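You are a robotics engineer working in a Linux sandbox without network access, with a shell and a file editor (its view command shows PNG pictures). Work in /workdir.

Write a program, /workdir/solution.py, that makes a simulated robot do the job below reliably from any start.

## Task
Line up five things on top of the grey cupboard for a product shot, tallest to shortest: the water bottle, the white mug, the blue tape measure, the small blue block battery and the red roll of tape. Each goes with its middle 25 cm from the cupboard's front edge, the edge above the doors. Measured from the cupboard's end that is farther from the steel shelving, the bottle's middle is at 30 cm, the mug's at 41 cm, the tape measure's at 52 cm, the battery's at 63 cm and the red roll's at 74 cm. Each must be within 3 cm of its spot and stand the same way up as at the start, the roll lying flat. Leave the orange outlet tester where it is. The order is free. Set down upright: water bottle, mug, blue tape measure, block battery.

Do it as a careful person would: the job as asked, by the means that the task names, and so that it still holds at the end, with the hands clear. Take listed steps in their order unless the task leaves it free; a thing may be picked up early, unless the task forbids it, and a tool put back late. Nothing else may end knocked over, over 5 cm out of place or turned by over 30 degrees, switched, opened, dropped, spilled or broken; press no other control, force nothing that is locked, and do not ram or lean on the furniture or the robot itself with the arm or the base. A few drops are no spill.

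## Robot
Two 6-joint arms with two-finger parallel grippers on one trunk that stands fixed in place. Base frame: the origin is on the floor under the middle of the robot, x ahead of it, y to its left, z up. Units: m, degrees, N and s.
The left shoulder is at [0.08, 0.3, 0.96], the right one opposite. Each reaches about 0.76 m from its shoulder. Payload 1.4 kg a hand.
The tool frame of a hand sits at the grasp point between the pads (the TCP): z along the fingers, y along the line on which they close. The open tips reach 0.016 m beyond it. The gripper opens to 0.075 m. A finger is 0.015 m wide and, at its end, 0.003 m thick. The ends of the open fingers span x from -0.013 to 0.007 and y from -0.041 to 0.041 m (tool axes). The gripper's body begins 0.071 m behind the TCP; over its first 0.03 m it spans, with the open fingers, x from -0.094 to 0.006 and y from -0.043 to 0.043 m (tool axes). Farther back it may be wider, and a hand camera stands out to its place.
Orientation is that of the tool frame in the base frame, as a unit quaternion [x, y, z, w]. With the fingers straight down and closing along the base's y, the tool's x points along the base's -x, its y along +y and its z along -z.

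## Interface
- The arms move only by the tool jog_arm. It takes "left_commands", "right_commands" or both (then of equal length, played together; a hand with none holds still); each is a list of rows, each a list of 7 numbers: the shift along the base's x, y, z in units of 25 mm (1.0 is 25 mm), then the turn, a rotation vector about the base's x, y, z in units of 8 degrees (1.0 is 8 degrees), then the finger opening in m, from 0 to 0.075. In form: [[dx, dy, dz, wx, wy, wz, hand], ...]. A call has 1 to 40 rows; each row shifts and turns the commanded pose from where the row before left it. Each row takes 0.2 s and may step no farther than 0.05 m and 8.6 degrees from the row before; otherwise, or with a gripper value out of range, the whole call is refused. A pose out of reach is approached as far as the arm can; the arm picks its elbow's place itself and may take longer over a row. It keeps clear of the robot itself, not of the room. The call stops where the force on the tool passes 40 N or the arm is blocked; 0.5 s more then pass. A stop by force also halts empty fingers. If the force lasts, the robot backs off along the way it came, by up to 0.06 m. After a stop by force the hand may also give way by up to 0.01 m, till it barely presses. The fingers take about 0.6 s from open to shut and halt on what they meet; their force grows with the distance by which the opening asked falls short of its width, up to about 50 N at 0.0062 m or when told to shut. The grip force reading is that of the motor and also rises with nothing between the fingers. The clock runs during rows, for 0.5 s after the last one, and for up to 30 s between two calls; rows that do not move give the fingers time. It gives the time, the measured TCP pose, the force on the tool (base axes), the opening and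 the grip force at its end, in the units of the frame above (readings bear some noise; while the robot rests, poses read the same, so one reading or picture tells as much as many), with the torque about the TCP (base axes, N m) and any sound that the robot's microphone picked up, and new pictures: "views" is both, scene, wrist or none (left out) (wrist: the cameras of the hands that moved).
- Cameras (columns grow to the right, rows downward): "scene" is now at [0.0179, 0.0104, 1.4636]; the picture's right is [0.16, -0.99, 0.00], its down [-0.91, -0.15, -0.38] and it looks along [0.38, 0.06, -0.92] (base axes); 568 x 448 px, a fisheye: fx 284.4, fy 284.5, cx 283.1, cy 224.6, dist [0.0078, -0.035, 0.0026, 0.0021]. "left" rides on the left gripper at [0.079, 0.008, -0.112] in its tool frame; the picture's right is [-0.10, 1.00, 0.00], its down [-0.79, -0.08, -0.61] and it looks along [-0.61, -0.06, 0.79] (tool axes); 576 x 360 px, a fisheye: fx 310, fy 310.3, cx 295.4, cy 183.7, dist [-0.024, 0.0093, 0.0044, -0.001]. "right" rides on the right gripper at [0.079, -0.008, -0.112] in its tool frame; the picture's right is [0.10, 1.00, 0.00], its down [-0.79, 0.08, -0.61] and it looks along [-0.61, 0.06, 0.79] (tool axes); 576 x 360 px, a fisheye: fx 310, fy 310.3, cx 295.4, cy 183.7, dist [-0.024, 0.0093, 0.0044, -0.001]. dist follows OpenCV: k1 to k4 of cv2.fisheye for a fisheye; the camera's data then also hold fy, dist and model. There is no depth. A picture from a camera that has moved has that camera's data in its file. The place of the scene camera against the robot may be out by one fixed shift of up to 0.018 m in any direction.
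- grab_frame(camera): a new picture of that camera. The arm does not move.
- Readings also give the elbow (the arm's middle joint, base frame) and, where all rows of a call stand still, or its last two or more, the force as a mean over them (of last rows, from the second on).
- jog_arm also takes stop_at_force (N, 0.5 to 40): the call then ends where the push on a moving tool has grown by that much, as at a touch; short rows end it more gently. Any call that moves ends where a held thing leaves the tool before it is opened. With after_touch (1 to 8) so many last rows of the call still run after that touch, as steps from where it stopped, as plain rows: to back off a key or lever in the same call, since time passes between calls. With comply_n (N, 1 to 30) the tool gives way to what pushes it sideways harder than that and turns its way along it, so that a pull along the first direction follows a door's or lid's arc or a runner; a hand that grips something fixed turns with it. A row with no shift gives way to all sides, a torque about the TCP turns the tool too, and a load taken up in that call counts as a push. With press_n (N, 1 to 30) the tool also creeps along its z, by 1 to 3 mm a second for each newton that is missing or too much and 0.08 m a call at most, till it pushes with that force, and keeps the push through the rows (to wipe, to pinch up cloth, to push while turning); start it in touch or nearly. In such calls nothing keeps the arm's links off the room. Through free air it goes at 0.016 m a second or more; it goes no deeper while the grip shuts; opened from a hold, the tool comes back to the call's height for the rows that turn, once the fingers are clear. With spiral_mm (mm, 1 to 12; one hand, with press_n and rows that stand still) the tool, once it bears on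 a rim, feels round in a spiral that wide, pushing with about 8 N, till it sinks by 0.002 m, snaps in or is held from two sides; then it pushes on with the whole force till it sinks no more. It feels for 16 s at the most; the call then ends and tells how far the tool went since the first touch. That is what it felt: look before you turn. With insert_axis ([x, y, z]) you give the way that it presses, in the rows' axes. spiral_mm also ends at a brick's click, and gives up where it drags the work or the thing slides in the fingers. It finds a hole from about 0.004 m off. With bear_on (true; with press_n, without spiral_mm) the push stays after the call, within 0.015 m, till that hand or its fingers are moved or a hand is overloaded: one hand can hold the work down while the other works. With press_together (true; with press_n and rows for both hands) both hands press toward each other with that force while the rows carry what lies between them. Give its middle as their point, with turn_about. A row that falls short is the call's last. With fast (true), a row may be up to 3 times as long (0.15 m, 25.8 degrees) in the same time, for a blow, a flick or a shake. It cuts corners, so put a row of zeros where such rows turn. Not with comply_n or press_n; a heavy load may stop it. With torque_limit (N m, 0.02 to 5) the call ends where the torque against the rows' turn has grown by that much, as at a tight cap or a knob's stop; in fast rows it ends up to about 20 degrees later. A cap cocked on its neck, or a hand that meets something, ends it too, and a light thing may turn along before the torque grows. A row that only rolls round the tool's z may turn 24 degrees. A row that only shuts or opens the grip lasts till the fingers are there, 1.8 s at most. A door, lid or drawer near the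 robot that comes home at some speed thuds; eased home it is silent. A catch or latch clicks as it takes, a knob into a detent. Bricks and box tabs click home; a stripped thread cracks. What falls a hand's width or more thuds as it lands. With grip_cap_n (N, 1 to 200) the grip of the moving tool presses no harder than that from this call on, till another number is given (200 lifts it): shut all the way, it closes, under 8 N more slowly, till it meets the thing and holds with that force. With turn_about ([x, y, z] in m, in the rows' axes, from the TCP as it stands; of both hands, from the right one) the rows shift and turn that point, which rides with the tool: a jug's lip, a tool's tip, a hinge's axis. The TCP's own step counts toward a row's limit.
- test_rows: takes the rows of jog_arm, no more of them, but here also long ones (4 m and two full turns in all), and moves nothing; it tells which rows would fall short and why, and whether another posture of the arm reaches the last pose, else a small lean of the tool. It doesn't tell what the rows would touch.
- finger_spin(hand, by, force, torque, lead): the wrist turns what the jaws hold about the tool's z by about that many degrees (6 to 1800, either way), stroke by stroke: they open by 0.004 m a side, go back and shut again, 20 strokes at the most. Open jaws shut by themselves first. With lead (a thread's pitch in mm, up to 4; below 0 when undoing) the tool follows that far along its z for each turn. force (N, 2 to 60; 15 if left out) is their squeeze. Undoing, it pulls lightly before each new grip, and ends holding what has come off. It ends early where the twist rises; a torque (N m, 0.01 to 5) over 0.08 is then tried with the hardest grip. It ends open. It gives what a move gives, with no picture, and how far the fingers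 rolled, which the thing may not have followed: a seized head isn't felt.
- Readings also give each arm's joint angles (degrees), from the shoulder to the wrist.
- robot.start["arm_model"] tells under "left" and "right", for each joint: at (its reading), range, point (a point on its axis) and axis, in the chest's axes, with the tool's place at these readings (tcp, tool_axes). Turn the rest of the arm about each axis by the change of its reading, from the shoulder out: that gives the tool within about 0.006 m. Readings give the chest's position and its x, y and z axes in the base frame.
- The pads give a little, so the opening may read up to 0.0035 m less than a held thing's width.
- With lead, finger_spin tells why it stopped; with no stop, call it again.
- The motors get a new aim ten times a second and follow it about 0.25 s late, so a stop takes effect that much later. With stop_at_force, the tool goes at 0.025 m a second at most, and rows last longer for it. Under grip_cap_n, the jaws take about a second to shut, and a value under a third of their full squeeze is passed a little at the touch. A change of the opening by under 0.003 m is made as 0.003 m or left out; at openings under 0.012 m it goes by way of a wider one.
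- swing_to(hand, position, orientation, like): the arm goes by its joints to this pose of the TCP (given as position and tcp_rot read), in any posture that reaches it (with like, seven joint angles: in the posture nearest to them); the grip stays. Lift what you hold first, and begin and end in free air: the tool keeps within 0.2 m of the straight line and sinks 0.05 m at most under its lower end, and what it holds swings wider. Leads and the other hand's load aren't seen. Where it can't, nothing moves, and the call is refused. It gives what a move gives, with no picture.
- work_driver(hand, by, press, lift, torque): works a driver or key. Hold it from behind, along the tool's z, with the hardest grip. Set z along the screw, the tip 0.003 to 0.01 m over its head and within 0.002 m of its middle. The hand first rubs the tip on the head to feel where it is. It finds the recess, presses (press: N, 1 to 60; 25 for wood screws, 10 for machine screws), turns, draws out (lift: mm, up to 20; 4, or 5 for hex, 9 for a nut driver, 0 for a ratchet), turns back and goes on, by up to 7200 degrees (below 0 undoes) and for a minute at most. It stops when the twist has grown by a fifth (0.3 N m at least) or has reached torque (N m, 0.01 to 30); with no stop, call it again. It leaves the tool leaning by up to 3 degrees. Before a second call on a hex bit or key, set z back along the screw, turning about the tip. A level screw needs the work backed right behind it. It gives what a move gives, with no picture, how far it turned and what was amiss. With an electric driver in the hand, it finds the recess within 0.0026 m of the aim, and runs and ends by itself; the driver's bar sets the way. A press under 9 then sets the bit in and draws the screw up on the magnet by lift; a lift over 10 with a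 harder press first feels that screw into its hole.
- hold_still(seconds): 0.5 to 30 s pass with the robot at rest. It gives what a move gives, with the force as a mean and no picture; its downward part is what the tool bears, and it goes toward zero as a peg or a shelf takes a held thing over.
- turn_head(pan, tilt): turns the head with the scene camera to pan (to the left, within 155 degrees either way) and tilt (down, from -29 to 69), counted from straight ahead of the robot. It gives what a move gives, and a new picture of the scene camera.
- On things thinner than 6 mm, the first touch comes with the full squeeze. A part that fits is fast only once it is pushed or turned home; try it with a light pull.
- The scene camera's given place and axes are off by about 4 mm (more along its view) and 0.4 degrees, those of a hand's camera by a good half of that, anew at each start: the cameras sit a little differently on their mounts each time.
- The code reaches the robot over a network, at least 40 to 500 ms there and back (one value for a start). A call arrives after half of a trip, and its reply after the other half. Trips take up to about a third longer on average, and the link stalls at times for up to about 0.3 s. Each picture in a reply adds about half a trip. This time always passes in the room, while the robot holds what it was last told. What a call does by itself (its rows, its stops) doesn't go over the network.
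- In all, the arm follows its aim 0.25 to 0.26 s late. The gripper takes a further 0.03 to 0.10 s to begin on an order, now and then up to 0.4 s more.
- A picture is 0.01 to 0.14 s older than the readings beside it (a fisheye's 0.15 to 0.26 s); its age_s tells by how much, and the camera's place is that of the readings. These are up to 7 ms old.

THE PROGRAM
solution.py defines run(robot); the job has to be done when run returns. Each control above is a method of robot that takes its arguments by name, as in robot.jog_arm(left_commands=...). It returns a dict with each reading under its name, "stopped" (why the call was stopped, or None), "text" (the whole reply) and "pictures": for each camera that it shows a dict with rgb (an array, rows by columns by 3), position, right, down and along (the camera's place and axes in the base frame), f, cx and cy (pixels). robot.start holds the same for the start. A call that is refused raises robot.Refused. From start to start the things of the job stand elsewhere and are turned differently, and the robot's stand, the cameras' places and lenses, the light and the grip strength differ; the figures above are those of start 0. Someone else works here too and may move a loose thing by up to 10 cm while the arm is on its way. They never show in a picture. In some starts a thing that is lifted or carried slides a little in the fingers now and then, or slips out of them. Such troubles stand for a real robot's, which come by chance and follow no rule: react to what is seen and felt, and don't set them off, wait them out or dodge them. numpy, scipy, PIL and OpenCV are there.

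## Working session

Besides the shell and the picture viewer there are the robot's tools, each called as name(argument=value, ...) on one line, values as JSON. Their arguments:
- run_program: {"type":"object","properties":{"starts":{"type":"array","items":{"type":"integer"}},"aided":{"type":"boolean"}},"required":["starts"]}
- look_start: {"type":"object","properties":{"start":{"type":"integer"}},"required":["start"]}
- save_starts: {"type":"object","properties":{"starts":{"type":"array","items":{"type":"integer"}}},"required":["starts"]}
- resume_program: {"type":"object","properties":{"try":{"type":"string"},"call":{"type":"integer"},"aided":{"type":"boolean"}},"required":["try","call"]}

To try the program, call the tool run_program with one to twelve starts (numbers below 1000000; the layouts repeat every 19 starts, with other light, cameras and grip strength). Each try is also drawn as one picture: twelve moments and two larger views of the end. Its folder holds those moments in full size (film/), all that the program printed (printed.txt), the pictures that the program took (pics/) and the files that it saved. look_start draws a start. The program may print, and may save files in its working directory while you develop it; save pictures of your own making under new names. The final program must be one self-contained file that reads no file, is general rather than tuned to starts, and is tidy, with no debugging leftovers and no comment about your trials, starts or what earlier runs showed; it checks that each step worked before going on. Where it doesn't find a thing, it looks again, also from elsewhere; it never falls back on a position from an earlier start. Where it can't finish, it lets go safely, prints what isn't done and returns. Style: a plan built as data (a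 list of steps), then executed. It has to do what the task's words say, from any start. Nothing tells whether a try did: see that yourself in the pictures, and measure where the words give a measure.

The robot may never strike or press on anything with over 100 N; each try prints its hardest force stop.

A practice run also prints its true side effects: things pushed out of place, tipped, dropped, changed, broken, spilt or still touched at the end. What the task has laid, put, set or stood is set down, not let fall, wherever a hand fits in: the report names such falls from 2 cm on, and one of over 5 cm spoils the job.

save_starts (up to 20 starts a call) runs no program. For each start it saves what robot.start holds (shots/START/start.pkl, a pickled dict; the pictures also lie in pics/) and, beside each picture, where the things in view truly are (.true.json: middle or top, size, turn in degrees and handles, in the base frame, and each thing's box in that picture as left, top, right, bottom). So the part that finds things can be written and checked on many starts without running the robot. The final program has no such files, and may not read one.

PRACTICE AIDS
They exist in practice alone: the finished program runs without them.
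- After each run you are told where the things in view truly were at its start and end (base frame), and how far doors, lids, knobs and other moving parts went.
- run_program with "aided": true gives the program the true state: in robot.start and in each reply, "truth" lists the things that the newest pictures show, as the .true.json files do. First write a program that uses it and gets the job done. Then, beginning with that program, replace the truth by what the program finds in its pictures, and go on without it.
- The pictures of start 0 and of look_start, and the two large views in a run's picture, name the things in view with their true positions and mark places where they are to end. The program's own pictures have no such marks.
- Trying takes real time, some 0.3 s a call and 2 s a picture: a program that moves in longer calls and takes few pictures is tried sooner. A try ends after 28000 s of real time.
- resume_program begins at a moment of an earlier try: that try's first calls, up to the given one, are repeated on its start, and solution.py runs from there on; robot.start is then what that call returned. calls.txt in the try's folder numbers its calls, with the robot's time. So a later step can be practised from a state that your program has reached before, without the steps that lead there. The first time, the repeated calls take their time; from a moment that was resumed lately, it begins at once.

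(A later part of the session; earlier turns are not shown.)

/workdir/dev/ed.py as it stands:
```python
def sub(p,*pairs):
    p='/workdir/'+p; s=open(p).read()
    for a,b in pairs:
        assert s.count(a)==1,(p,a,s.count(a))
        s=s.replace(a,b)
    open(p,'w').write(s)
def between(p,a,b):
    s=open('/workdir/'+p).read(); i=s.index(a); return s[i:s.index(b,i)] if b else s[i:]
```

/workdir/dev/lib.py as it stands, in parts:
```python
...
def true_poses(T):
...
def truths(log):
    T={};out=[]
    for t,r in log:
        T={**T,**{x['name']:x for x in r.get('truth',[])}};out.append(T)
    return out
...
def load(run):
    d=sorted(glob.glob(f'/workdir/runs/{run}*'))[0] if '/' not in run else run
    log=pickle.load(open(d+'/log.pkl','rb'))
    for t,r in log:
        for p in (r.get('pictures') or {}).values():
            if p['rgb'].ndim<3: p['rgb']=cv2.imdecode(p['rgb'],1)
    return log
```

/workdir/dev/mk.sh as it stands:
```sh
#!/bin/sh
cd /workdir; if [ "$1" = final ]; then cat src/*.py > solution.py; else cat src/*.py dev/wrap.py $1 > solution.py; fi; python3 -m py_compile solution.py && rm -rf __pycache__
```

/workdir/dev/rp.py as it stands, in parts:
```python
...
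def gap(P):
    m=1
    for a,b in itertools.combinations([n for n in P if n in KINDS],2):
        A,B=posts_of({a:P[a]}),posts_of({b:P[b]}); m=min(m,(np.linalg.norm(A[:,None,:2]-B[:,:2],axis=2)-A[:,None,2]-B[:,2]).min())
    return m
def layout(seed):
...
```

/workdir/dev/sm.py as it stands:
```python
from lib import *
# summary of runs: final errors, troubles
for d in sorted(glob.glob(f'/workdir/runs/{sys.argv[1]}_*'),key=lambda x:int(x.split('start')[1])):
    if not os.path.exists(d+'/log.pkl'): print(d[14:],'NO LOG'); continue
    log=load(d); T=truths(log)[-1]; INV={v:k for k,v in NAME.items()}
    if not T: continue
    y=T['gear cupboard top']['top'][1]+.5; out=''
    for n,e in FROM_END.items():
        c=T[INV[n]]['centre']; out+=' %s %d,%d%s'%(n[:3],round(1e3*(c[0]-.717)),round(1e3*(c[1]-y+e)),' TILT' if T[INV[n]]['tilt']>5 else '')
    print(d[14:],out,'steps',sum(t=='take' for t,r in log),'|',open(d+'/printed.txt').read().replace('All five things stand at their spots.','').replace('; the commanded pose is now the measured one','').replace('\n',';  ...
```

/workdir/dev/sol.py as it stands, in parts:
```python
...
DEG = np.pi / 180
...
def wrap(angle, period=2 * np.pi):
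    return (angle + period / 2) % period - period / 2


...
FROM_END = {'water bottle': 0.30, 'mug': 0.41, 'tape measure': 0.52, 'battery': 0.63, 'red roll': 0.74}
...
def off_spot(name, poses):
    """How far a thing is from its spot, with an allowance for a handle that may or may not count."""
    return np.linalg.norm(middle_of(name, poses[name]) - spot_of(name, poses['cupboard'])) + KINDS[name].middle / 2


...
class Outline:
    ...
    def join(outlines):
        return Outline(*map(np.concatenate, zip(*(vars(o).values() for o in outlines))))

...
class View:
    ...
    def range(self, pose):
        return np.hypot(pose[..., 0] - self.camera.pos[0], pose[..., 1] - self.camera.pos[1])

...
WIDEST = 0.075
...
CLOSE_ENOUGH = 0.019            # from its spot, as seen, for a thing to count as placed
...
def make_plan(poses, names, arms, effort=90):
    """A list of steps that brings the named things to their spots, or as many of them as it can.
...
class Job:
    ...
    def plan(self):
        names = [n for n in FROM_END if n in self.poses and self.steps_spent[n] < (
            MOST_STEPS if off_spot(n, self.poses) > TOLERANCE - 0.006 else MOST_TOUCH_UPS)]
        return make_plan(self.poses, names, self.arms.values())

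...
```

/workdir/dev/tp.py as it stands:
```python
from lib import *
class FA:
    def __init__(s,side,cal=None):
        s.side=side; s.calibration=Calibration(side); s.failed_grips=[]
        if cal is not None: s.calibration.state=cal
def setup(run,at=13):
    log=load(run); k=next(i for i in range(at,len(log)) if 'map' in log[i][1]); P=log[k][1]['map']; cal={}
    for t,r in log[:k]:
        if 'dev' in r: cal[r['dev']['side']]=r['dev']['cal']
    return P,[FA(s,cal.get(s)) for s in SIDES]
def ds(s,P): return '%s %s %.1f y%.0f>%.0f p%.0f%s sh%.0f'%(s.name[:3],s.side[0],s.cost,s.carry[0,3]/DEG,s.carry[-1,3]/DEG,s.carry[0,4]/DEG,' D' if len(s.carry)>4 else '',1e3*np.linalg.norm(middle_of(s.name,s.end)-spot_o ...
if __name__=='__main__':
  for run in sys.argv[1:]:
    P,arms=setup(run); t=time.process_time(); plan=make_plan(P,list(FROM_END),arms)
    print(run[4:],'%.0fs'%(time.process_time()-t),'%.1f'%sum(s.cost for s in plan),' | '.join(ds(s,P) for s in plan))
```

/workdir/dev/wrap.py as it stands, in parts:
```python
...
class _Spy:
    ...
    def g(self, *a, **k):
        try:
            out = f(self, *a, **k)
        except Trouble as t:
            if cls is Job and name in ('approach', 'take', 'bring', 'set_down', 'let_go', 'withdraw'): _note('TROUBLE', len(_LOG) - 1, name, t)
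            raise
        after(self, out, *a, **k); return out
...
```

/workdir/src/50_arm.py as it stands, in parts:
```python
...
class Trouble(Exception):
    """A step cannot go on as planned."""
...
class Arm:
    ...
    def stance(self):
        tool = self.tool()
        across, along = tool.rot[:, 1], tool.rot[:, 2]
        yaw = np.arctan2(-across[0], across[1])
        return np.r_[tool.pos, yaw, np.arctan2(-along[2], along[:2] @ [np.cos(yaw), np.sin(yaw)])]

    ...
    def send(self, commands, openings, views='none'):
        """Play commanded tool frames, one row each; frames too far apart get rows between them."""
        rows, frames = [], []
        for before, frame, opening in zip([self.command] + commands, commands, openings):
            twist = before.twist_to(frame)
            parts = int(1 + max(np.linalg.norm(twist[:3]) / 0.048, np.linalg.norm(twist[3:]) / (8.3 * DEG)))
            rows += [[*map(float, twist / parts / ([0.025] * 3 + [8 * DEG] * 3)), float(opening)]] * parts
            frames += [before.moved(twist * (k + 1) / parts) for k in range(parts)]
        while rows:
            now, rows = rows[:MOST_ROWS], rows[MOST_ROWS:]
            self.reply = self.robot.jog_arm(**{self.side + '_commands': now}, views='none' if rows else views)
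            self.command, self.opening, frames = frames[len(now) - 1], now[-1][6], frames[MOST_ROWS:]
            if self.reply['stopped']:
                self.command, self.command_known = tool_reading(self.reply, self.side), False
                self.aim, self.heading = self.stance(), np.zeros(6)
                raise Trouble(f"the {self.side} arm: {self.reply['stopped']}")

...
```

run_program(starts=[20,21,22,24,26,31,32,33], aided=true)

```text
start 20: the program ran to its end; ended at 221 s after 64 calls; force stops 0; side effects: none; picture: runs/015_start20/film.png
truly, at the start (base frame, m): water bottle middle [0.57, 0.071, 0.986], turned -78.0 degrees; gear cupboard top top [0.683, -0.15, 0.88], turned -90.0 degrees; mug middle [0.556, -0.072, 0.927], turned 0.0 degrees; tape measure middle [0.591, -0.328, 0.913], turned 0.0 degrees; block battery middle [0.69, -0.445, 0.904], turned -35.0 degrees; insulating tape middle [0.492, -0.24, 0.889], turned -180.0 degrees; outlet tester middle [0.56, 0.234, 0.894], turned 0.0 degrees; right gear cupboard door middle [0.457, -0.399, 0.68], turned to 0.0 degrees (shut 0.0, open 108.0); left gear cupboard door middle [0.457, 0.099, 0.68], turned to 0.0 degrees (shut 0.0, open 108.0); lid middle [0.57, 0.071, 1.09], turned -78.0 degrees
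truly, at the end (base frame, m): water bottle middle [0.717, 0.044, 0.986], turned -79.0 degrees; gear cupboard top top [0.683, -0.15, 0.88], turned -90.0 degrees; mug middle [0.72, -0.061, 0.927], turned 2.0 degrees; tape measure middle [0.712, -0.17, 0.913], turned 19.0 degrees; block battery middle [0.717, -0.279, 0.904], turned 11.0 degrees; insulating tape middle [0.717, -0.388, 0.889], turned 171.0 degrees; outlet tester middle [0.56, 0.234, 0.894], turned 0.0 degrees; right gear cupboard door middle [0.457, -0.399, 0.68], turned to 0.0 degrees (shut 0.0, open 108.0)
truly, parts that move: right gear cupboard door turns from 0 (shut) to 108 (open) degrees: 0 at the start, 0 to 0 on the way, 0 at the end; left gear cupboard door turns from 0 (shut) to 108 (open) degrees: 0 at the start, 0 to 0 on the way, 0 at the end
All five things stand at their spots.

start 21: the program ran to its end; ended at 238 s after 63 calls; force stops 0; side effects: none; picture: runs/015_start21/film.png
truly, at the start (base frame, m): water bottle middle [0.586, 0.054, 0.986], turned 158.0 degrees; gear cupboard top top [0.683, -0.15, 0.88], turned -90.0 degrees; mug middle [0.616, -0.15, 0.927], turned 0.0 degrees; tape measure middle [0.656, -0.336, 0.913], turned 0.0 degrees; insulating tape middle [0.495, -0.215, 0.889], turned 91.0 degrees; outlet tester middle [0.56, 0.234, 0.894], turned 0.0 degrees; right gear cupboard door middle [0.457, -0.399, 0.68], turned to 0.0 degrees (shut 0.0, open 108.0); left gear cupboard door middle [0.457, 0.099, 0.68], turned to 0.0 degrees (shut 0.0, open 108.0); lid middle [0.586, 0.054, 1.09], turned 158.0 degrees
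truly, at the end (base frame, m): water bottle middle [0.717, 0.043, 0.986], turned 168.0 degrees; gear cupboard top top [0.683, -0.15, 0.88], turned -90.0 degrees; mug middle [0.721, -0.065, 0.927], turned 5.0 degrees; tape measure middle [0.715, -0.174, 0.913], turned 21.0 degrees; block battery middle [0.719, -0.282, 0.904], turned 100.0 degrees; insulating tape middle [0.717, -0.392, 0.889], turned 80.0 degrees; outlet tester middle [0.56, 0.234, 0.894], turned 0.0 degrees; right gear cupboard door middle [0.457, -0.399, 0.68], turned to 0.0 degrees (shut 0.0, open 108.0)
truly, parts that move: right gear cupboard door turns from 0 (shut) to 108 (open) degrees: 0 at the start, 0 to 0 on the way, 0 at the end; left gear cupboard door turns from 0 (shut) to 108 (open) degrees: 0 at the start, 0 to 0 on the way, 0 at the end
All five things stand at their spots.

start 22: the program ran to its end; ended at 229 s after 67 calls; force stops 0; side effects: none; picture: runs/015_start22/film.png
truly, at the start (base frame, m): water bottle middle [0.528, -0.067, 0.986], turned -42.0 degrees; gear cupboard top top [0.683, -0.2, 0.88], turned -90.0 degrees; mug middle [0.659, -0.108, 0.927], turned 0.0 degrees; tape measure middle [0.609, -0.415, 0.913], turned 0.0 degrees; block battery middle [0.691, -0.462, 0.904], turned 50.0 degrees; insulating tape middle [0.523, -0.201, 0.889], turned -49.0 degrees; outlet tester middle [0.56, 0.184, 0.894], turned 0.0 degrees; right gear cupboard door middle [0.457, -0.449, 0.68], turned to 0.0 degrees (shut 0.0, open 108.0); left gear cupboard door middle [0.457, 0.049, 0.68], turned to 0.0 degrees (shut 0.0, open 108.0); lid middle [0.528, -0.067, 1.09], turned -42.0 degrees
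truly, at the end (base frame, m): water bottle middle [0.72, -0.004, 0.986], turned -32.0 degrees; gear cupboard top top [0.683, -0.2, 0.88], turned -90.0 degrees; mug middle [0.719, -0.112, 0.927], turned 8.0 degrees; tape measure middle [0.713, -0.222, 0.913], turned 28.0 degrees; block battery middle [0.721, -0.332, 0.904], turned 99.0 degrees; insulating tape middle [0.713, -0.442, 0.889], turned -69.0 degrees; right gear cupboard door middle [0.457, -0.449, 0.68], turned to 0.0 degrees (shut 0.0, open 108.0); outlet tester middle [0.56, 0.184, 0.894], turned 0.0 degrees
truly, parts that move: right gear cupboard door turns from 0 (shut) to 108 (open) degrees: 0 at the start, 0 to 0 on the way, 0 at the end; left gear cupboard door turns from 0 (shut) to 108 (open) degrees: 0 at the start, 0 to 0 on the way, 0 at the end
the battery is turned another way
All five things stand at their spots.

start 24: the program ran to its end; ended at 202 s after 63 calls; force stops 0; side effects: none; picture: runs/015_start24/film.png
truly, at the start (base frame, m): water bottle middle [0.658, 0.081, 0.986], turned 76.0 degrees; gear cupboard top top [0.683, -0.2, 0.88], turned -90.0 degrees; mug middle [0.665, -0.189, 0.927], turned 0.0 degrees; tape measure middle [0.665, -0.348, 0.913], turned 0.0 degrees; block battery middle [0.496, -0.425, 0.904], turned 167.0 degrees; insulating tape middle [0.534, -0.261, 0.889], turned -84.0 degrees; outlet tester middle [0.56, 0.184, 0.894], turned 0.0 degrees; right gear cupboard door middle [0.457, -0.449, 0.68], turned to 0.0 degrees (shut 0.0, open 108.0); left gear cupboard door middle [0.457, 0.049, 0.68], turned to 0.0 degrees (shut 0.0, open 108.0); lid middle [0.658, 0.081, 1.09], turned 76.0 degrees
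truly, at the end (base frame, m): water bottle middle [0.717, 0.005, 0.986], turned 66.0 degrees; gear cupboard top top [0.683, -0.2, 0.88], turned -90.0 degrees; mug middle [0.724, -0.113, 0.927], turned 9.0 degrees; tape measure middle [0.721, -0.22, 0.913], turned 40.0 degrees; block battery middle [0.722, -0.333, 0.904], turned -169.0 degrees; insulating tape middle [0.72, -0.443, 0.889], turned -84.0 degrees; right gear cupboard door middle [0.457, -0.449, 0.68], turned to 0.0 degrees (shut 0.0, open 108.0); outlet tester middle [0.56, 0.184, 0.894], turned 0.0 degrees
truly, parts that move: right gear cupboard door turns from 0 (shut) to 108 (open) degrees: 0 at the start, 0 to 0 on the way, 0 at the end; left gear cupboard door turns from 0 (shut) to 108 (open) degrees: 0 at the start, 0 to 0 on the way, 0 at the end
All five things stand at their spots.

start 26: the program ran to its end; ended at 217 s after 64 calls; force stops 0; side effects: none; picture: runs/015_start26/film.png
truly, at the start (base frame, m): water bottle middle [0.627, 0.045, 0.986], turned -40.0 degrees; gear cupboard top top [0.683, -0.2, 0.88], turned -90.0 degrees; mug middle [0.54, -0.159, 0.927], turned 0.0 degrees; tape measure middle [0.607, -0.415, 0.913], turned 0.0 degrees; block battery middle [0.578, -0.475, 0.904], turned -166.0 degrees; insulating tape middle [0.58, -0.25, 0.889], turned 0.0 degrees; outlet tester middle [0.56, 0.184, 0.894], turned 0.0 degrees; right gear cupboard door middle [0.457, -0.449, 0.68], turned to 0.0 degrees (shut 0.0, open 108.0); left gear cupboard door middle [0.457, 0.049, 0.68], turned to 0.0 degrees (shut 0.0, open 108.0); lid middle [0.627, 0.045, 1.09], turned -40.0 degrees
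truly, at the end (base frame, m): water bottle middle [0.718, -0.004, 0.986], turned -40.0 degrees; gear cupboard top top [0.683, -0.2, 0.88], turned -90.0 degrees; mug middle [0.724, -0.112, 0.927], turned 3.0 degrees; tape measure middle [0.715, -0.22, 0.913], turned 9.0 degrees; block battery middle [0.727, -0.331, 0.904], turned 180.0 degrees; insulating tape middle [0.719, -0.44, 0.889], turned -10.0 degrees; right gear cupboard door middle [0.457, -0.449, 0.68], turned to 0.0 degrees (shut 0.0, open 108.0); outlet tester middle [0.56, 0.184, 0.894], turned 0.0 degrees
truly, parts that move: right gear cupboard door turns from 0 (shut) to 108 (open) degrees: 0 at the start, 0 to 0 on the way, 0 at the end; left gear cupboard door turns from 0 (shut) to 108 (open) degrees: 0 at the start, 0 to 0 on the way, 0 at the end
All five things stand at their spots.

start 31: the program ran to its end; ended at 219 s after 63 calls; force stops 0; side effects: none; picture: runs/015_start31/film.png
truly, at the start (base frame, m): water bottle middle [0.578, 0.015, 0.986], turned -62.0 degrees; gear cupboard top top [0.683, -0.15, 0.88], turned -90.0 degrees; mug middle [0.572, -0.086, 0.927], turned 0.0 degrees; tape measure middle [0.65, -0.331, 0.913], turned 0.0 degrees; block battery middle [0.541, -0.475, 0.904], turned 49.0 degrees; insulating tape middle [0.539, -0.194, 0.889], turned -26.0 degrees; outlet tester middle [0.56, 0.234, 0.894], turned 0.0 degrees; right gear cupboard door middle [0.457, -0.399, 0.68], turned to 0.0 degrees (shut 0.0, open 108.0); left gear cupboard door middle [0.457, 0.099, 0.68], turned to 0.0 degrees (shut 0.0, open 108.0); lid middle [0.578, 0.015, 1.09], turned -62.0 degrees
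truly, at the end (base frame, m): water bottle middle [0.709, 0.049, 0.986], turned -51.0 degrees; gear cupboard top top [0.683, -0.15, 0.88], turned -90.0 degrees; mug middle [0.726, -0.059, 0.927], turned 9.0 degrees; tape measure middle [0.711, -0.171, 0.913], turned 40.0 degrees; block battery middle [0.721, -0.28, 0.904], turned 100.0 degrees; insulating tape middle [0.719, -0.391, 0.889], turned -33.0 degrees; outlet tester middle [0.56, 0.234, 0.894], turned 0.0 degrees; right gear cupboard door middle [0.457, -0.399, 0.68], turned to 0.0 degrees (shut 0.0, open 108.0)
truly, parts that move: right gear cupboard door turns from 0 (shut) to 108 (open) degrees: 0 at the start, 0 to 0 on the way, 0 at the end; left gear cupboard door turns from 0 (shut) to 108 (open) degrees: 0 at the start, 0 to 0 on the way, 0 at the end
All five things stand at their spots.

start 32: the program ran to its end; ended at 213 s after 63 calls; force stops 0; side effects: none; picture: runs/015_start32/film.png
truly, at the start (base frame, m): water bottle middle [0.553, 0.04, 0.986], turned -93.0 degrees; gear cupboard top top [0.683, -0.2, 0.88], turned -90.0 degrees; mug middle [0.65, -0.125, 0.927], turned 0.0 degrees; tape measure middle [0.662, -0.304, 0.913], turned 0.0 degrees; block battery middle [0.655, -0.496, 0.904], turned -147.0 degrees; insulating tape middle [0.54, -0.256, 0.889], turned -10.0 degrees; outlet tester middle [0.56, 0.184, 0.894], turned 0.0 degrees; right gear cupboard door middle [0.457, -0.449, 0.68], turned to 0.0 degrees (shut 0.0, open 108.0); left gear cupboard door middle [0.457, 0.049, 0.68], turned to 0.0 degrees (shut 0.0, open 108.0); lid middle [0.553, 0.04, 1.09], turned -93.0 degrees
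truly, at the end (base frame, m): water bottle middle [0.719, 0.001, 0.986], turned -105.0 degrees; gear cupboard top top [0.683, -0.2, 0.88], turned -90.0 degrees; mug middle [0.723, -0.116, 0.927], turned -1.0 degrees; tape measure middle [0.708, -0.23, 0.913], turned 39.0 degrees; block battery middle [0.716, -0.331, 0.904], turned -80.0 degrees; insulating tape middle [0.719, -0.442, 0.889], turned -20.0 degrees; right gear cupboard door middle [0.457, -0.449, 0.68], turned to 0.0 degrees (shut 0.0, open 108.0); outlet tester middle [0.56, 0.184, 0.894], turned 0.0 degrees
truly, parts that move: right gear cupboard door turns from 0 (shut) to 108 (open) degrees: 0 at the start, 0 to 0 on the way, 0 at the end; left gear cupboard door turns from 0 (shut) to 108 (open) degrees: 0 at the start, 0 to 0 on the way, 0 at the end
All five things stand at their spots.

start 33: the program ran to its end; ended at 262 s after 73 calls; force stops 0; side effects: none; picture: runs/015_start33/film.png
truly, at the start (base frame, m): water bottle middle [0.623, 0.056, 0.986], turned 23.0 degrees; gear cupboard top top [0.683, -0.2, 0.88], turned -90.0 degrees; mug middle [0.613, -0.156, 0.927], turned 0.0 degrees; tape measure middle [0.533, -0.34, 0.913], turned 0.0 degrees; block battery middle [0.547, -0.507, 0.904], turned 139.0 degrees; insulating tape middle [0.571, -0.254, 0.889], turned -90.0 degrees; outlet tester middle [0.56, 0.184, 0.894], turned 0.0 degrees; right gear cupboard door middle [0.457, -0.449, 0.68], turned to 0.0 degrees (shut 0.0, open 108.0); left gear cupboard door middle [0.457, 0.049, 0.68], turned to 0.0 degrees (shut 0.0, open 108.0); lid middle [0.623, 0.056, 1.09], turned 23.0 degrees
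truly, at the end (base frame, m): water bottle middle [0.72, -0.002, 0.986], turned 24.0 degrees; gear cupboard top top [0.683, -0.2, 0.88], turned -90.0 degrees; mug middle [0.716, -0.111, 0.927], turned 6.0 degrees; tape measure middle [0.713, -0.221, 0.913], turned 20.0 degrees; block battery middle [0.714, -0.333, 0.904], turned 180.0 degrees; insulating tape middle [0.708, -0.442, 0.889], turned -71.0 degrees; right gear cupboard door middle [0.457, -0.449, 0.68], turned to 0.0 degrees (shut 0.0, open 108.0); outlet tester middle [0.56, 0.184, 0.894], turned 0.0 degrees
truly, parts that move: right gear cupboard door turns from 0 (shut) to 108 (open) degrees: 0 at the start, 0 to 0 on the way, 0 at the end; left gear cupboard door turns from 0 (shut) to 108 (open) degrees: 0 at the start, 0 to 0 on the way, 0 at the end
All five things stand at their spots.
```

```bash
cd /workdir/dev; export OMP_NUM_THREADS=1 OPENBLAS_NUM_THREADS=1; cat > mv.py <<'E'
from lib import *
n=0
for d in sorted(sum([glob.glob(f'/workdir/runs/{a}*') for a in sys.argv[1:]],[])):
    if not os.path.exists(d+'/log.pkl'): continue
    log=pickle.load(open(d+'/log.pkl','rb')); TT=truths(log); tg=None
    if not TT[-1]: continue
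    n+=1
    for i in range(1,len(log)):
        t,r=log[i]
        if 'fit' in r and r['fit']['target']: tg=r['fit']['target']
        A,B=true_poses(TT[i-1]),true_poses(TT[i])
        if r.get('stopped'): print(d[14:],i,'STOP',tg,r['stopped'][:70],(A[tg][:2]*1e3).round(),(B[tg][:2]*1e3).round())
        for k in A:
            dd=np.linalg.norm(A[k][:2]-B[k][:2])
            if dd>.004 and not (k==tg and t in('take','bring','set_down','let_go','lift','carry')): print(d[14:],i,t,k,'target' if k==tg else 'OTHER',(A[k][:2]*1e3).round(),(B[k][:2]*1e3).round(),round(dd*1e3),'turn',round(wrap(B[k][2]-A[k][2])/DEG))
print(n,'runs')
E
python3 mv.py 007 009 012 013 014 015
```

```text
007_start0 70 approach red roll target [ 518. -252.] [ 555. -328.] 85 turn 1
007_start3 28 STOP water bottle stopped in row 11 (left hand): the arm was blocked; the commanded pose [528. -67.] [522. -61.]
007_start3 47 STOP water bottle stopped in row 11 (left hand): the arm was blocked; the commanded pose [524. -63.] [519. -59.]
007_start3 66 STOP water bottle stopped in row 11 (left hand): the arm was blocked; the commanded pose [518. -58.] [514. -56.]
007_start3 67 STOP water bottle stopped in row 4 (left hand): the arm was blocked; the commanded pose  [514. -56.] [516. -56.]
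007_start3 80 STOP water bottle stopped in row 11 (left hand): the arm was blocked; the commanded pose [511. -52.] [505. -48.]
007_start3 81 STOP water bottle stopped in row 5 (left hand): the arm was blocked; the commanded pose  [505. -48.] [505. -50.]
007_start3 82 STOP water bottle stopped in row 5 (left hand): the arm was blocked; the commanded pose  [505. -50.] [505. -50.]
007_start3 83 STOP water bottle stopped in row 5 (left hand): the arm was blocked; the commanded pose  [505. -50.] [505. -50.]
007_start3 84 withdraw water bottle target [505. -50.] [433.  -2.] 87 turn 0
007_start3 85 withdraw water bottle target [433.  -2.] [315. 375.] 395 turn 170
007_start5 20 STOP water bottle stopped in row 11 (left hand): the arm was blocked; the commanded pose [658.  81.] [652.  84.]
007_start5 21 STOP water bottle stopped in row 5 (left hand): the arm was blocked; the commanded pose  [652.  84.] [652.  84.]
007_start5 49 STOP mug stopped in row 7 (right hand): the held thing left the tool; the comma [ 646. -194.] [ 670. -198.]
009_start10 30 STOP water bottle stopped in row 4 (left hand): the arm was blocked; the commanded pose  [724.  -1.] [719.   1.]
009_start10 101 approach red roll target [ 554. -237.] [ 542. -166.] 72 turn 1
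009_start12 52 STOP mug stopped in row 7 (right hand): the held thing left the tool; the comma [550. -90.] [568. -96.]
009_start3 21 STOP water bottle stopped in row 3 (left hand): the arm was blocked; the commanded pose  [528. -68.] [528. -68.]
009_start5 27 STOP water bottle stopped in row 4 (left hand): the arm was blocked; the commanded pose  [659.  80.] [653.  81.]
009_start7 22 STOP water bottle stopped in row 3 (left hand): the arm was blocked; the commanded pose  [627.  44.] [627.  44.]
009_start7 41 STOP water bottle stopped in row 4 (left hand): the arm was blocked; the commanded pose  [629.  44.] [623.  47.]
009_start7 61 STOP water bottle stopped in row 3 (left hand): the arm was blocked; the commanded pose  [722.   3.] [721.   1.]
009_start8 21 STOP water bottle stopped in row 2 (left hand): the arm was blocked; the commanded pose  [649. -54.] [650. -54.]
009_start8 42 STOP water bottle stopped in row 3 (left hand): the arm was blocked; the commanded pose  [718.  -4.] [719.  -5.]
012_start14 66 approach red roll target [ 519. -121.] [ 535. -212.] 92 turn 1
012_start14 74 STOP red roll stopped in row 39 (right hand): the held thing left the tool; the comm [ 535. -211.] [ 703. -443.]
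013_start4 28 STOP mug stopped in row 16 (right hand): the held thing left the tool; the comm [ 672. -158.] [ 707. -128.]
013_start4 38 STOP mug stopped in row 16 (right hand): the held thing left the tool; the comm [ 706. -131.] [ 720. -118.]
013_start9 55 approach red roll target [ 630. -244.] [ 609. -309.] 68 turn 0
014_start20 46 approach red roll target [ 492. -240.] [ 519. -292.] 59 turn 0
014_start22 24 approach mug target [ 640. -108.] [ 690. -122.] 52 turn 0
014_start28 28 STOP mug stopped in row 23 (right hand): the held thing left the tool; the comm [ 609. -129.] [ 709. -111.]
014_start29 54 approach red roll target [ 554. -237.] [ 541. -310.] 74 turn -1
50 runs
```

```bash
cd /workdir/dev; export OMP_NUM_THREADS=1 OPENBLAS_NUM_THREADS=1; cat > rq.py <<'E'
from rp import *
# whole job offline: plan, execute with noise and one thing moved, replan
def job(seed):
    P,arms=layout(seed); g=np.random.default_rng(seed+999)
    for a in arms: a.calibration.state[9:12]=g.normal(0,.009,3)
    when=g.integers(0,5); hist=[]; plan=make_plan(P,list(FROM_END),arms); k=0; worst=0
    while plan and k<14:
        s=plan.pop(0); k+=1
        if k-1==when:
            for _ in range(200):
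                d,an=g.uniform(.05,.1),g.uniform(0,2*np.pi); Q={**P,s.name:P[s.name]+[d*np.cos(an),d*np.sin(an),0]}; x,y=Q[s.name][:2]
                if gap(Q)>.012 and .5<x<(.69 if s.name=='mug' else .71) and abs(y-P['cupboard'][1])<.4: P=Q; break
            hist.append('MOVED '+s.name[:3]); plan=make_plan(P,list(FROM_END),arms); continue
        hist.append(ds(s,P)); P={**P,s.name:s.end}; worst=max(worst,s.cost)
        if not plan: plan=make_plan(P,list(FROM_END),arms)
    return P,arms,hist,worst
if __name__=='__main__':
  for seed in range(int(sys.argv[1]),int(sys.argv[2])):
    t=time.process_time(); P,arms,hist,worst=job(seed); left=[n for n in FROM_END if off_spot(n,P)>CLOSE_ENOUGH]
    if left or worst>8: print(seed,'%.0fs'%(time.process_time()-t),'LEFT' if left else '',left,'bx %.0f'%(1e3*arms[1].calibration.state[9]),'cy',P['cupboard'][1],' | '.join(hist),{n[:3]:tuple((p*[1e3,1e3,1/DEG]).round().astype(int).tolist()) for n,p in P.items() if n in FROM_END} if left else '',flush=True)
  print('done')
E
(timeout 570 python3 rq.py 0 70 > /tmp/a.txt &  timeout 570 python3 rq.py 70 140 > /tmp/b.txt; wait); cat /tmp/a.txt /tmp/b.txt
```

```text
14 34s  [] bx 15 cy -0.15 MOVED mug | wat l 0.2 y-20>-20 p5 sh4 | mug r 1.3 y10>10 p32 sh4 | red r 0.2 y20>30 p42 sh467 | bat r 9.8 y31>-40 p35 D sh10 | tap r 1.1 y0>20 p37 D sh4 | red r 0.7 y30>0 p42 D sh4 
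done
done
```

```bash
cd /workdir/dev; cat > e7.py <<'E'
from ed import *
sub('src/50_arm.py',
("zip([self.command] + commands, commands, openings):","zip([self.command] + commands, commands, np.clip(openings, 0, WIDEST)):"),
('''            self.reply = self.robot.jog_arm(**{self.side + '_commands': now}, views='none' if rows else views)
''','''            try:
                self.reply = self.robot.jog_arm(**{self.side + '_commands': now}, views='none' if rows else views)
            except self.robot.Refused as refusal:
                self.aim = self.stance()
                raise Trouble(f'the {self.side} arm: {refusal}') from refusal
'''))
E
python3 e7.py; ./mk.sh
```

```text
(no output)
```

run_program(starts=[0,4,5,12,14,28,34,35,36,37], aided=true)

```text
start 0: the program ran to its end; ended at 219 s after 63 calls; force stops 0; side effects: none; picture: runs/016_start0/film.png
truly, at the start (base frame, m): water bottle middle [0.499, -0.047, 0.986], turned -160.0 degrees; gear cupboard top top [0.683, -0.2, 0.88], turned -90.0 degrees; mug middle [0.569, -0.141, 0.927], turned 0.0 degrees; tape measure middle [0.586, -0.414, 0.913], turned 0.0 degrees; block battery middle [0.505, -0.449, 0.904], turned 43.0 degrees; insulating tape middle [0.518, -0.252, 0.889], turned -7.0 degrees; outlet tester middle [0.56, 0.184, 0.894], turned 0.0 degrees; right gear cupboard door middle [0.457, -0.449, 0.68], turned to 0.0 degrees (shut 0.0, open 108.0); left gear cupboard door middle [0.457, 0.049, 0.68], turned to 0.0 degrees (shut 0.0, open 108.0); lid middle [0.499, -0.047, 1.09], turned -160.0 degrees
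truly, at the end (base frame, m): water bottle middle [0.718, 0.0, 0.986], turned -170.0 degrees; gear cupboard top top [0.683, -0.2, 0.88], turned -90.0 degrees; mug middle [0.723, -0.114, 0.927], turned 1.0 degrees; tape measure middle [0.712, -0.223, 0.913], turned 30.0 degrees; block battery middle [0.723, -0.331, 0.904], turned 89.0 degrees; insulating tape middle [0.721, -0.443, 0.889], turned -8.0 degrees; right gear cupboard door middle [0.457, -0.449, 0.68], turned to 0.0 degrees (shut 0.0, open 108.0); outlet tester middle [0.56, 0.184, 0.894], turned 0.0 degrees
truly, parts that move: right gear cupboard door turns from 0 (shut) to 108 (open) degrees: 0 at the start, 0 to 0 on the way, 0 at the end; left gear cupboard door turns from 0 (shut) to 108 (open) degrees: 0 at the start, 0 to 0 on the way, 0 at the end
All five things stand at their spots.

start 4: the program ran to its end; ended at 212 s after 63 calls; force stops 0; side effects: none; picture: runs/016_start4/film.png
truly, at the start (base frame, m): water bottle middle [0.662, 0.091, 0.986], turned -107.0 degrees; gear cupboard top top [0.683, -0.2, 0.88], turned -90.0 degrees; mug middle [0.692, -0.156, 0.927], turned 0.0 degrees; tape measure middle [0.629, -0.384, 0.913], turned 0.0 degrees; block battery middle [0.553, -0.428, 0.904], turned 82.0 degrees; insulating tape middle [0.583, -0.19, 0.889], turned 8.0 degrees; outlet tester middle [0.56, 0.184, 0.894], turned 0.0 degrees; right gear cupboard door middle [0.457, -0.449, 0.68], turned to 0.0 degrees (shut 0.0, open 108.0); left gear cupboard door middle [0.457, 0.049, 0.68], turned to 0.0 degrees (shut 0.0, open 108.0); lid middle [0.662, 0.091, 1.09], turned -107.0 degrees
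truly, at the end (base frame, m): water bottle middle [0.719, 0.0, 0.986], turned -107.0 degrees; gear cupboard top top [0.683, -0.2, 0.88], turned -90.0 degrees; mug middle [0.724, -0.118, 0.927], turned -2.0 degrees; tape measure middle [0.713, -0.221, 0.913], turned 17.0 degrees; block battery middle [0.72, -0.33, 0.904], turned 64.0 degrees; insulating tape middle [0.719, -0.442, 0.889], turned -12.0 degrees; right gear cupboard door middle [0.457, -0.449, 0.68], turned to 0.0 degrees (shut 0.0, open 108.0); outlet tester middle [0.56, 0.184, 0.894], turned 0.0 degrees
truly, parts that move: right gear cupboard door turns from 0 (shut) to 108 (open) degrees: 0 at the start, 0 to 0 on the way, 0 at the end; left gear cupboard door turns from 0 (shut) to 108 (open) degrees: 0 at the start, 0 to 0 on the way, 0 at the end
All five things stand at their spots.

start 5: the program ran to its end; ended at 211 s after 63 calls; force stops 0; side effects: none; picture: runs/016_start5/film.png
truly, at the start (base frame, m): water bottle middle [0.658, 0.081, 0.986], turned 76.0 degrees; gear cupboard top top [0.683, -0.2, 0.88], turned -90.0 degrees; mug middle [0.665, -0.189, 0.927], turned 0.0 degrees; tape measure middle [0.665, -0.348, 0.913], turned 0.0 degrees; block battery middle [0.496, -0.425, 0.904], turned 167.0 degrees; insulating tape middle [0.534, -0.261, 0.889], turned -84.0 degrees; outlet tester middle [0.56, 0.184, 0.894], turned 0.0 degrees; right gear cupboard door middle [0.457, -0.449, 0.68], turned to 0.0 degrees (shut 0.0, open 108.0); left gear cupboard door middle [0.457, 0.049, 0.68], turned to 0.0 degrees (shut 0.0, open 108.0); lid middle [0.658, 0.081, 1.09], turned 76.0 degrees
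truly, at the end (base frame, m): water bottle middle [0.718, 0.0, 0.986], turned 76.0 degrees; gear cupboard top top [0.683, -0.2, 0.88], turned -90.0 degrees; mug middle [0.723, -0.118, 0.927], turned 10.0 degrees; tape measure middle [0.715, -0.224, 0.913], turned 39.0 degrees; block battery middle [0.727, -0.338, 0.904], turned -172.0 degrees; insulating tape middle [0.722, -0.445, 0.889], turned -84.0 degrees; right gear cupboard door middle [0.457, -0.449, 0.68], turned to 0.0 degrees (shut 0.0, open 108.0); outlet tester middle [0.56, 0.184, 0.894], turned 0.0 degrees
truly, parts that move: right gear cupboard door turns from 0 (shut) to 108 (open) degrees: 0 at the start, 0 to 0 on the way, 0 at the end; left gear cupboard door turns from 0 (shut) to 108 (open) degrees: 0 at the start, 0 to 0 on the way, 0 at the end
All five things stand at their spots.

start 12: the program ran to its end; ended at 256 s after 77 calls; force stops 0; side effects: none; picture: runs/016_start12/film.png
truly, at the start (base frame, m): water bottle middle [0.578, 0.015, 0.986], turned -62.0 degrees; gear cupboard top top [0.683, -0.15, 0.88], turned -90.0 degrees; mug middle [0.572, -0.086, 0.927], turned 0.0 degrees; tape measure middle [0.65, -0.331, 0.913], turned 0.0 degrees; block battery middle [0.541, -0.475, 0.904], turned 49.0 degrees; insulating tape middle [0.539, -0.194, 0.889], turned -26.0 degrees; outlet tester middle [0.56, 0.234, 0.894], turned 0.0 degrees; right gear cupboard door middle [0.457, -0.399, 0.68], turned to 0.0 degrees (shut 0.0, open 108.0); left gear cupboard door middle [0.457, 0.099, 0.68], turned to 0.0 degrees (shut 0.0, open 108.0); lid middle [0.578, 0.015, 1.09], turned -62.0 degrees
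truly, at the end (base frame, m): water bottle middle [0.713, 0.051, 0.986], turned -51.0 degrees; gear cupboard top top [0.683, -0.15, 0.88], turned -90.0 degrees; mug middle [0.723, -0.061, 0.927], turned 6.0 degrees; tape measure middle [0.713, -0.172, 0.913], turned 39.0 degrees; block battery middle [0.73, -0.28, 0.904], turned 99.0 degrees; insulating tape middle [0.715, -0.39, 0.889], turned -36.0 degrees; outlet tester middle [0.56, 0.234, 0.894], turned 0.0 degrees; right gear cupboard door middle [0.457, -0.399, 0.68], turned to 0.0 degrees (shut 0.0, open 108.0)
truly, parts that move: right gear cupboard door turns from 0 (shut) to 108 (open) degrees: 0 at the start, 0 to 0 on the way, 0 at the end; left gear cupboard door turns from 0 (shut) to 108 (open) degrees: 0 at the start, 0 to 0 on the way, 0 at the end
the right arm: stopped in row 23 (right hand): the held thing left the tool; the commanded pose is now the measured one
the battery is turned another way
All five things stand at their spots.

start 14: the program ran to its end; ended at 278 s after 85 calls; force stops 0; side effects: insulating tape was let fall 2 cm into its place; picture: runs/016_start14/film.png
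truly, at the start (base frame, m): water bottle middle [0.623, 0.056, 0.986], turned 23.0 degrees; gear cupboard top top [0.683, -0.2, 0.88], turned -90.0 degrees; mug middle [0.613, -0.156, 0.927], turned 0.0 degrees; tape measure middle [0.533, -0.34, 0.913], turned 0.0 degrees; block battery middle [0.547, -0.507, 0.904], turned 139.0 degrees; insulating tape middle [0.571, -0.254, 0.889], turned -90.0 degrees; outlet tester middle [0.56, 0.184, 0.894], turned 0.0 degrees; right gear cupboard door middle [0.457, -0.449, 0.68], turned to 0.0 degrees (shut 0.0, open 108.0); left gear cupboard door middle [0.457, 0.049, 0.68], turned to 0.0 degrees (shut 0.0, open 108.0); lid middle [0.623, 0.056, 1.09], turned 23.0 degrees
truly, at the end (base frame, m): water bottle middle [0.718, -0.004, 0.986], turned 23.0 degrees; gear cupboard top top [0.683, -0.2, 0.88], turned -90.0 degrees; mug middle [0.72, -0.116, 0.927], turned 0.0 degrees; tape measure middle [0.709, -0.219, 0.913], turned 20.0 degrees; block battery middle [0.713, -0.329, 0.904], turned 180.0 degrees; insulating tape middle [0.718, -0.436, 0.889], turned -64.0 degrees; right gear cupboard door middle [0.457, -0.449, 0.68], turned to 0.0 degrees (shut 0.0, open 108.0); outlet tester middle [0.56, 0.184, 0.894], turned 0.0 degrees
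truly, parts that move: right gear cupboard door turns from 0 (shut) to 108 (open) degrees: 0 at the start, 0 to 0 on the way, 0 at the end; left gear cupboard door turns from 0 (shut) to 108 (open) degrees: 0 at the start, 0 to 0 on the way, 0 at the end
the right arm: stopped in row 16 (right hand): the held thing left the tool; the commanded pose is now the measured one
the right arm: stopped in row 33 (right hand): the held thing left the tool; the commanded pose is now the measured one
All five things stand at their spots.

start 28: the program ran to its end; ended at 222 s after 63 calls; force stops 0; side effects: none; picture: runs/016_start28/film.png
truly, at the start (base frame, m): water bottle middle [0.513, -0.095, 0.986], turned 140.0 degrees; gear cupboard top top [0.683, -0.2, 0.88], turned -90.0 degrees; mug middle [0.63, -0.128, 0.927], turned 0.0 degrees; tape measure middle [0.539, -0.434, 0.913], turned 0.0 degrees; block battery middle [0.482, -0.487, 0.904], turned 108.0 degrees; insulating tape middle [0.63, -0.244, 0.889], turned -10.0 degrees; outlet tester middle [0.56, 0.184, 0.894], turned 0.0 degrees; right gear cupboard door middle [0.457, -0.449, 0.68], turned to 0.0 degrees (shut 0.0, open 108.0); lid middle [0.513, -0.095, 1.09], turned 140.0 degrees; left gear cupboard door middle [0.457, 0.049, 0.68], turned to 0.0 degrees (shut 0.0, open 108.0)
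truly, at the end (base frame, m): water bottle middle [0.713, -0.005, 0.986], turned 149.0 degrees; gear cupboard top top [0.683, -0.2, 0.88], turned -90.0 degrees; mug middle [0.727, -0.113, 0.927], turned -2.0 degrees; tape measure middle [0.713, -0.222, 0.913], turned -1.0 degrees; block battery middle [0.731, -0.33, 0.904], turned 90.0 degrees; insulating tape middle [0.708, -0.438, 0.889], turned -28.0 degrees; right gear cupboard door middle [0.457, -0.449, 0.68], turned to 0.0 degrees (shut 0.0, open 108.0); outlet tester middle [0.56, 0.184, 0.894], turned 0.0 degrees
truly, parts that move: right gear cupboard door turns from 0 (shut) to 108 (open) degrees: 0 at the start, 0 to 0 on the way, 0 at the end; left gear cupboard door turns from 0 (shut) to 108 (open) degrees: 0 at the start, 0 to 0 on the way, 0 at the end
All five things stand at their spots.

start 34: the program ran to its end; ended at 228 s after 63 calls; force stops 0; side effects: none; picture: runs/016_start34/film.png
truly, at the start (base frame, m): water bottle middle [0.511, 0.045, 0.986], turned 48.0 degrees; gear cupboard top top [0.683, -0.15, 0.88], turned -90.0 degrees; mug middle [0.579, -0.069, 0.927], turned 0.0 degrees; tape measure middle [0.612, -0.328, 0.913], turned 0.0 degrees; block battery middle [0.553, -0.475, 0.904], turned 4.0 degrees; insulating tape middle [0.58, -0.2, 0.889], turned 0.0 degrees; outlet tester middle [0.56, 0.234, 0.894], turned 0.0 degrees; right gear cupboard door middle [0.457, -0.399, 0.68], turned to 0.0 degrees (shut 0.0, open 108.0); left gear cupboard door middle [0.457, 0.099, 0.68], turned to 0.0 degrees (shut 0.0, open 108.0); lid middle [0.511, 0.045, 1.09], turned 48.0 degrees
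truly, at the end (base frame, m): water bottle middle [0.715, 0.044, 0.986], turned 57.0 degrees; gear cupboard top top [0.683, -0.15, 0.88], turned -90.0 degrees; mug middle [0.719, -0.062, 0.927], turned 2.0 degrees; tape measure middle [0.709, -0.17, 0.913], turned 8.0 degrees; block battery middle [0.715, -0.279, 0.904], turned 10.0 degrees; insulating tape middle [0.715, -0.388, 0.889], turned -10.0 degrees; outlet tester middle [0.56, 0.234, 0.894], turned 0.0 degrees; right gear cupboard door middle [0.457, -0.399, 0.68], turned to 0.0 degrees (shut 0.0, open 108.0)
truly, parts that move: right gear cupboard door turns from 0 (shut) to 108 (open) degrees: 0 at the start, 0 to 0 on the way, 0 at the end; left gear cupboard door turns from 0 (shut) to 108 (open) degrees: 0 at the start, 0 to 0 on the way, 0 at the end
All five things stand at their spots.

start 35: the program ran to its end; ended at 204 s after 64 calls; force stops 0; side effects: none; picture: runs/016_start35/film.png
truly, at the start (base frame, m): water bottle middle [0.601, 0.074, 0.986], turned -48.0 degrees; gear cupboard top top [0.683, -0.2, 0.88], turned -90.0 degrees; mug middle [0.574, -0.138, 0.927], turned 0.0 degrees; tape measure middle [0.655, -0.396, 0.913], turned 0.0 degrees; block battery middle [0.608, -0.462, 0.904], turned 9.0 degrees; insulating tape middle [0.58, -0.25, 0.889], turned 0.0 degrees; outlet tester middle [0.56, 0.184, 0.894], turned 0.0 degrees; right gear cupboard door middle [0.457, -0.449, 0.68], turned to 0.0 degrees (shut 0.0, open 108.0); left gear cupboard door middle [0.457, 0.049, 0.68], turned to 0.0 degrees (shut 0.0, open 108.0); lid middle [0.601, 0.074, 1.09], turned -48.0 degrees
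truly, at the end (base frame, m): water bottle middle [0.719, 0.0, 0.986], turned -49.0 degrees; gear cupboard top top [0.683, -0.2, 0.88], turned -90.0 degrees; mug middle [0.722, -0.111, 0.927], turned 0.0 degrees; tape measure middle [0.71, -0.221, 0.913], turned 7.0 degrees; block battery middle [0.715, -0.328, 0.904], turned 10.0 degrees; insulating tape middle [0.721, -0.441, 0.889], turned -10.0 degrees; right gear cupboard door middle [0.457, -0.449, 0.68], turned to 0.0 degrees (shut 0.0, open 108.0); outlet tester middle [0.56, 0.184, 0.894], turned 0.0 degrees
truly, parts that move: right gear cupboard door turns from 0 (shut) to 108 (open) degrees: 0 at the start, 0 to 0 on the way, 0 at the end; left gear cupboard door turns from 0 (shut) to 108 (open) degrees: 0 at the start, 0 to 0 on the way, 0 at the end
All five things stand at their spots.

start 36: the program ran to its end; ended at 220 s after 63 calls; force stops 0; side effects: none; picture: runs/016_start36/film.png
truly, at the start (base frame, m): water bottle middle [0.546, 0.051, 0.986], turned 52.0 degrees; gear cupboard top top [0.683, -0.2, 0.88], turned -90.0 degrees; mug middle [0.639, -0.118, 0.927], turned 0.0 degrees; tape measure middle [0.636, -0.313, 0.913], turned 0.0 degrees; block battery middle [0.529, -0.392, 0.904], turned 167.0 degrees; insulating tape middle [0.543, -0.261, 0.889], turned -89.0 degrees; outlet tester middle [0.56, 0.184, 0.894], turned 0.0 degrees; right gear cupboard door middle [0.457, -0.449, 0.68], turned to 0.0 degrees (shut 0.0, open 108.0); left gear cupboard door middle [0.457, 0.049, 0.68], turned to 0.0 degrees (shut 0.0, open 108.0); lid middle [0.546, 0.051, 1.09], turned 52.0 degrees
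truly, at the end (base frame, m): water bottle middle [0.712, -0.004, 0.986], turned 60.0 degrees; gear cupboard top top [0.683, -0.2, 0.88], turned -90.0 degrees; mug middle [0.724, -0.116, 0.927], turned 9.0 degrees; tape measure middle [0.711, -0.224, 0.913], turned 10.0 degrees; block battery middle [0.712, -0.331, 0.904], turned -170.0 degrees; insulating tape middle [0.714, -0.441, 0.889], turned -99.0 degrees; right gear cupboard door middle [0.457, -0.449, 0.68], turned to 0.0 degrees (shut 0.0, open 108.0); outlet tester middle [0.56, 0.184, 0.894], turned 0.0 degrees
truly, parts that move: right gear cupboard door turns from 0 (shut) to 108 (open) degrees: 0 at the start, 0 to 0 on the way, 0 at the end; left gear cupboard door turns from 0 (shut) to 108 (open) degrees: 0 at the start, 0 to 0 on the way, 0 at the end
All five things stand at their spots.

start 37: the program ran to its end; ended at 262 s after 75 calls; force stops 0; side effects: none; picture: runs/016_start37/film.png
truly, at the start (base frame, m): water bottle middle [0.64, 0.084, 0.986], turned -128.0 degrees; gear cupboard top top [0.683, -0.2, 0.88], turned -90.0 degrees; mug middle [0.603, -0.109, 0.927], turned 0.0 degrees; tape measure middle [0.555, -0.382, 0.913], turned 0.0 degrees; block battery middle [0.64, -0.479, 0.904], turned 16.0 degrees; insulating tape middle [0.522, -0.218, 0.889], turned 152.0 degrees; outlet tester middle [0.56, 0.184, 0.894], turned 0.0 degrees; right gear cupboard door middle [0.457, -0.449, 0.68], turned to 0.0 degrees (shut 0.0, open 108.0); left gear cupboard door middle [0.457, 0.049, 0.68], turned to 0.0 degrees (shut 0.0, open 108.0); lid middle [0.64, 0.084, 1.09], turned -128.0 degrees
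truly, at the end (base frame, m): water bottle middle [0.72, -0.005, 0.986], turned -136.0 degrees; gear cupboard top top [0.683, -0.2, 0.88], turned -90.0 degrees; mug middle [0.721, -0.126, 0.927], turned -19.0 degrees; tape measure middle [0.717, -0.224, 0.913], turned 29.0 degrees; block battery middle [0.715, -0.332, 0.904], turned 0.0 degrees; insulating tape middle [0.721, -0.441, 0.889], turned 132.0 degrees; right gear cupboard door middle [0.457, -0.449, 0.68], turned to 0.0 degrees (shut 0.0, open 108.0); outlet tester middle [0.56, 0.184, 0.894], turned 0.0 degrees
truly, parts that move: right gear cupboard door turns from 0 (shut) to 108 (open) degrees: 0 at the start, 0 to 0 on the way, 0 at the end; left gear cupboard door turns from 0 (shut) to 108 (open) degrees: 0 at the start, 0 to 0 on the way, 0 at the end
the right arm: stopped in row 19 (right hand): the held thing left the tool; the commanded pose is now the measured one
All five things stand at their spots.
```

```bash
cd /workdir/dev; export OMP_NUM_THREADS=1 OPENBLAS_NUM_THREADS=1; python3 sm.py 016; python3 mv.py 016; python3 pe.py 016 | awk '{ if ($0 ~ /vs hand \[ *-?[0-9][0-9]/ || $0 ~ /dz -?[0-9][0-9] /) print }' | cut -c1-110
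```

```text
016_start0  wat 1,0 mug 6,-4 tap -5,-3 bat 6,-1 red 4,-3 steps 5 | ; 
016_start4  wat 2,0 mug 7,-8 tap -4,-1 bat 3,0 red 2,-2 steps 5 | ; 
016_start5  wat 1,0 mug 6,-8 tap -2,-4 bat 10,-8 red 5,-5 steps 5 | ; 
016_start12  wat -4,1 mug 6,-1 tap -4,-2 bat 13,0 red -2,0 steps 6 | the right arm: stopped in row 23 (right hand): the held thing left the tool; the battery is turned another way; ; 
016_start14  wat 1,-4 mug 3,-6 tap -8,1 bat -4,1 red 1,4 steps 7 | the right arm: stopped in row 16 (right hand): the held thing left the tool; the right arm: stopped in row 33 (right hand): the held thing left the tool; ; 
016_start28  wat -4,-5 mug 10,-3 tap -4,-2 bat 14,0 red -9,2 steps 5 | ; 
016_start34  wat -2,-6 mug 2,-2 tap -8,0 bat -2,1 red -2,2 steps 5 | ; 
016_start35  wat 2,0 mug 5,-1 tap -7,-1 bat -2,2 red 4,-1 steps 5 | ; 
016_start36  wat -5,-4 mug 7,-6 tap -6,-4 bat -5,-1 red -3,-1 steps 5 | ; 
016_start37  wat 3,-5 mug 4,-16 tap 0,-4 bat -2,-2 red 4,-1 steps 6 | the right arm: stopped in row 19 (right hand): the held thing left the tool; ; 
016_start12 38 STOP tape measure stopped in row 23 (right hand): the held thing left the tool; the comm [ 650. -332.] [ 700. -216.]
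016_start14 50 STOP tape measure stopped in row 16 (right hand): the held thing left the tool; the comm [ 533. -337.] [ 551. -325.]
016_start14 80 STOP red roll stopped in row 33 (right hand): the held thing left the tool; the comm [ 514. -120.] [ 718. -436.]
016_start37 29 STOP mug stopped in row 19 (right hand): the held thing left the tool; the comm [ 581. -111.] [ 668. -133.]
10 runs
016_start12  bat r vs aim [17.  1.] vs hand [5. 1.] dz 12 dp -3.5 dz let 13 dlever [-140.  -28.   -7.] dq [ 15
016_start28  bat r vs aim [13.  2.] vs hand [3. 0.] dz 16 dp -3.6 dz let 17 dlever [-159.  -53.  -36.] dq [ 33
016_start5   bat r vs aim [18. -7.] vs hand [ 6. -2.] dz 14 dp -3.9 dz let 16 dlever [-204.  -33.   -3.] dq [ 
```

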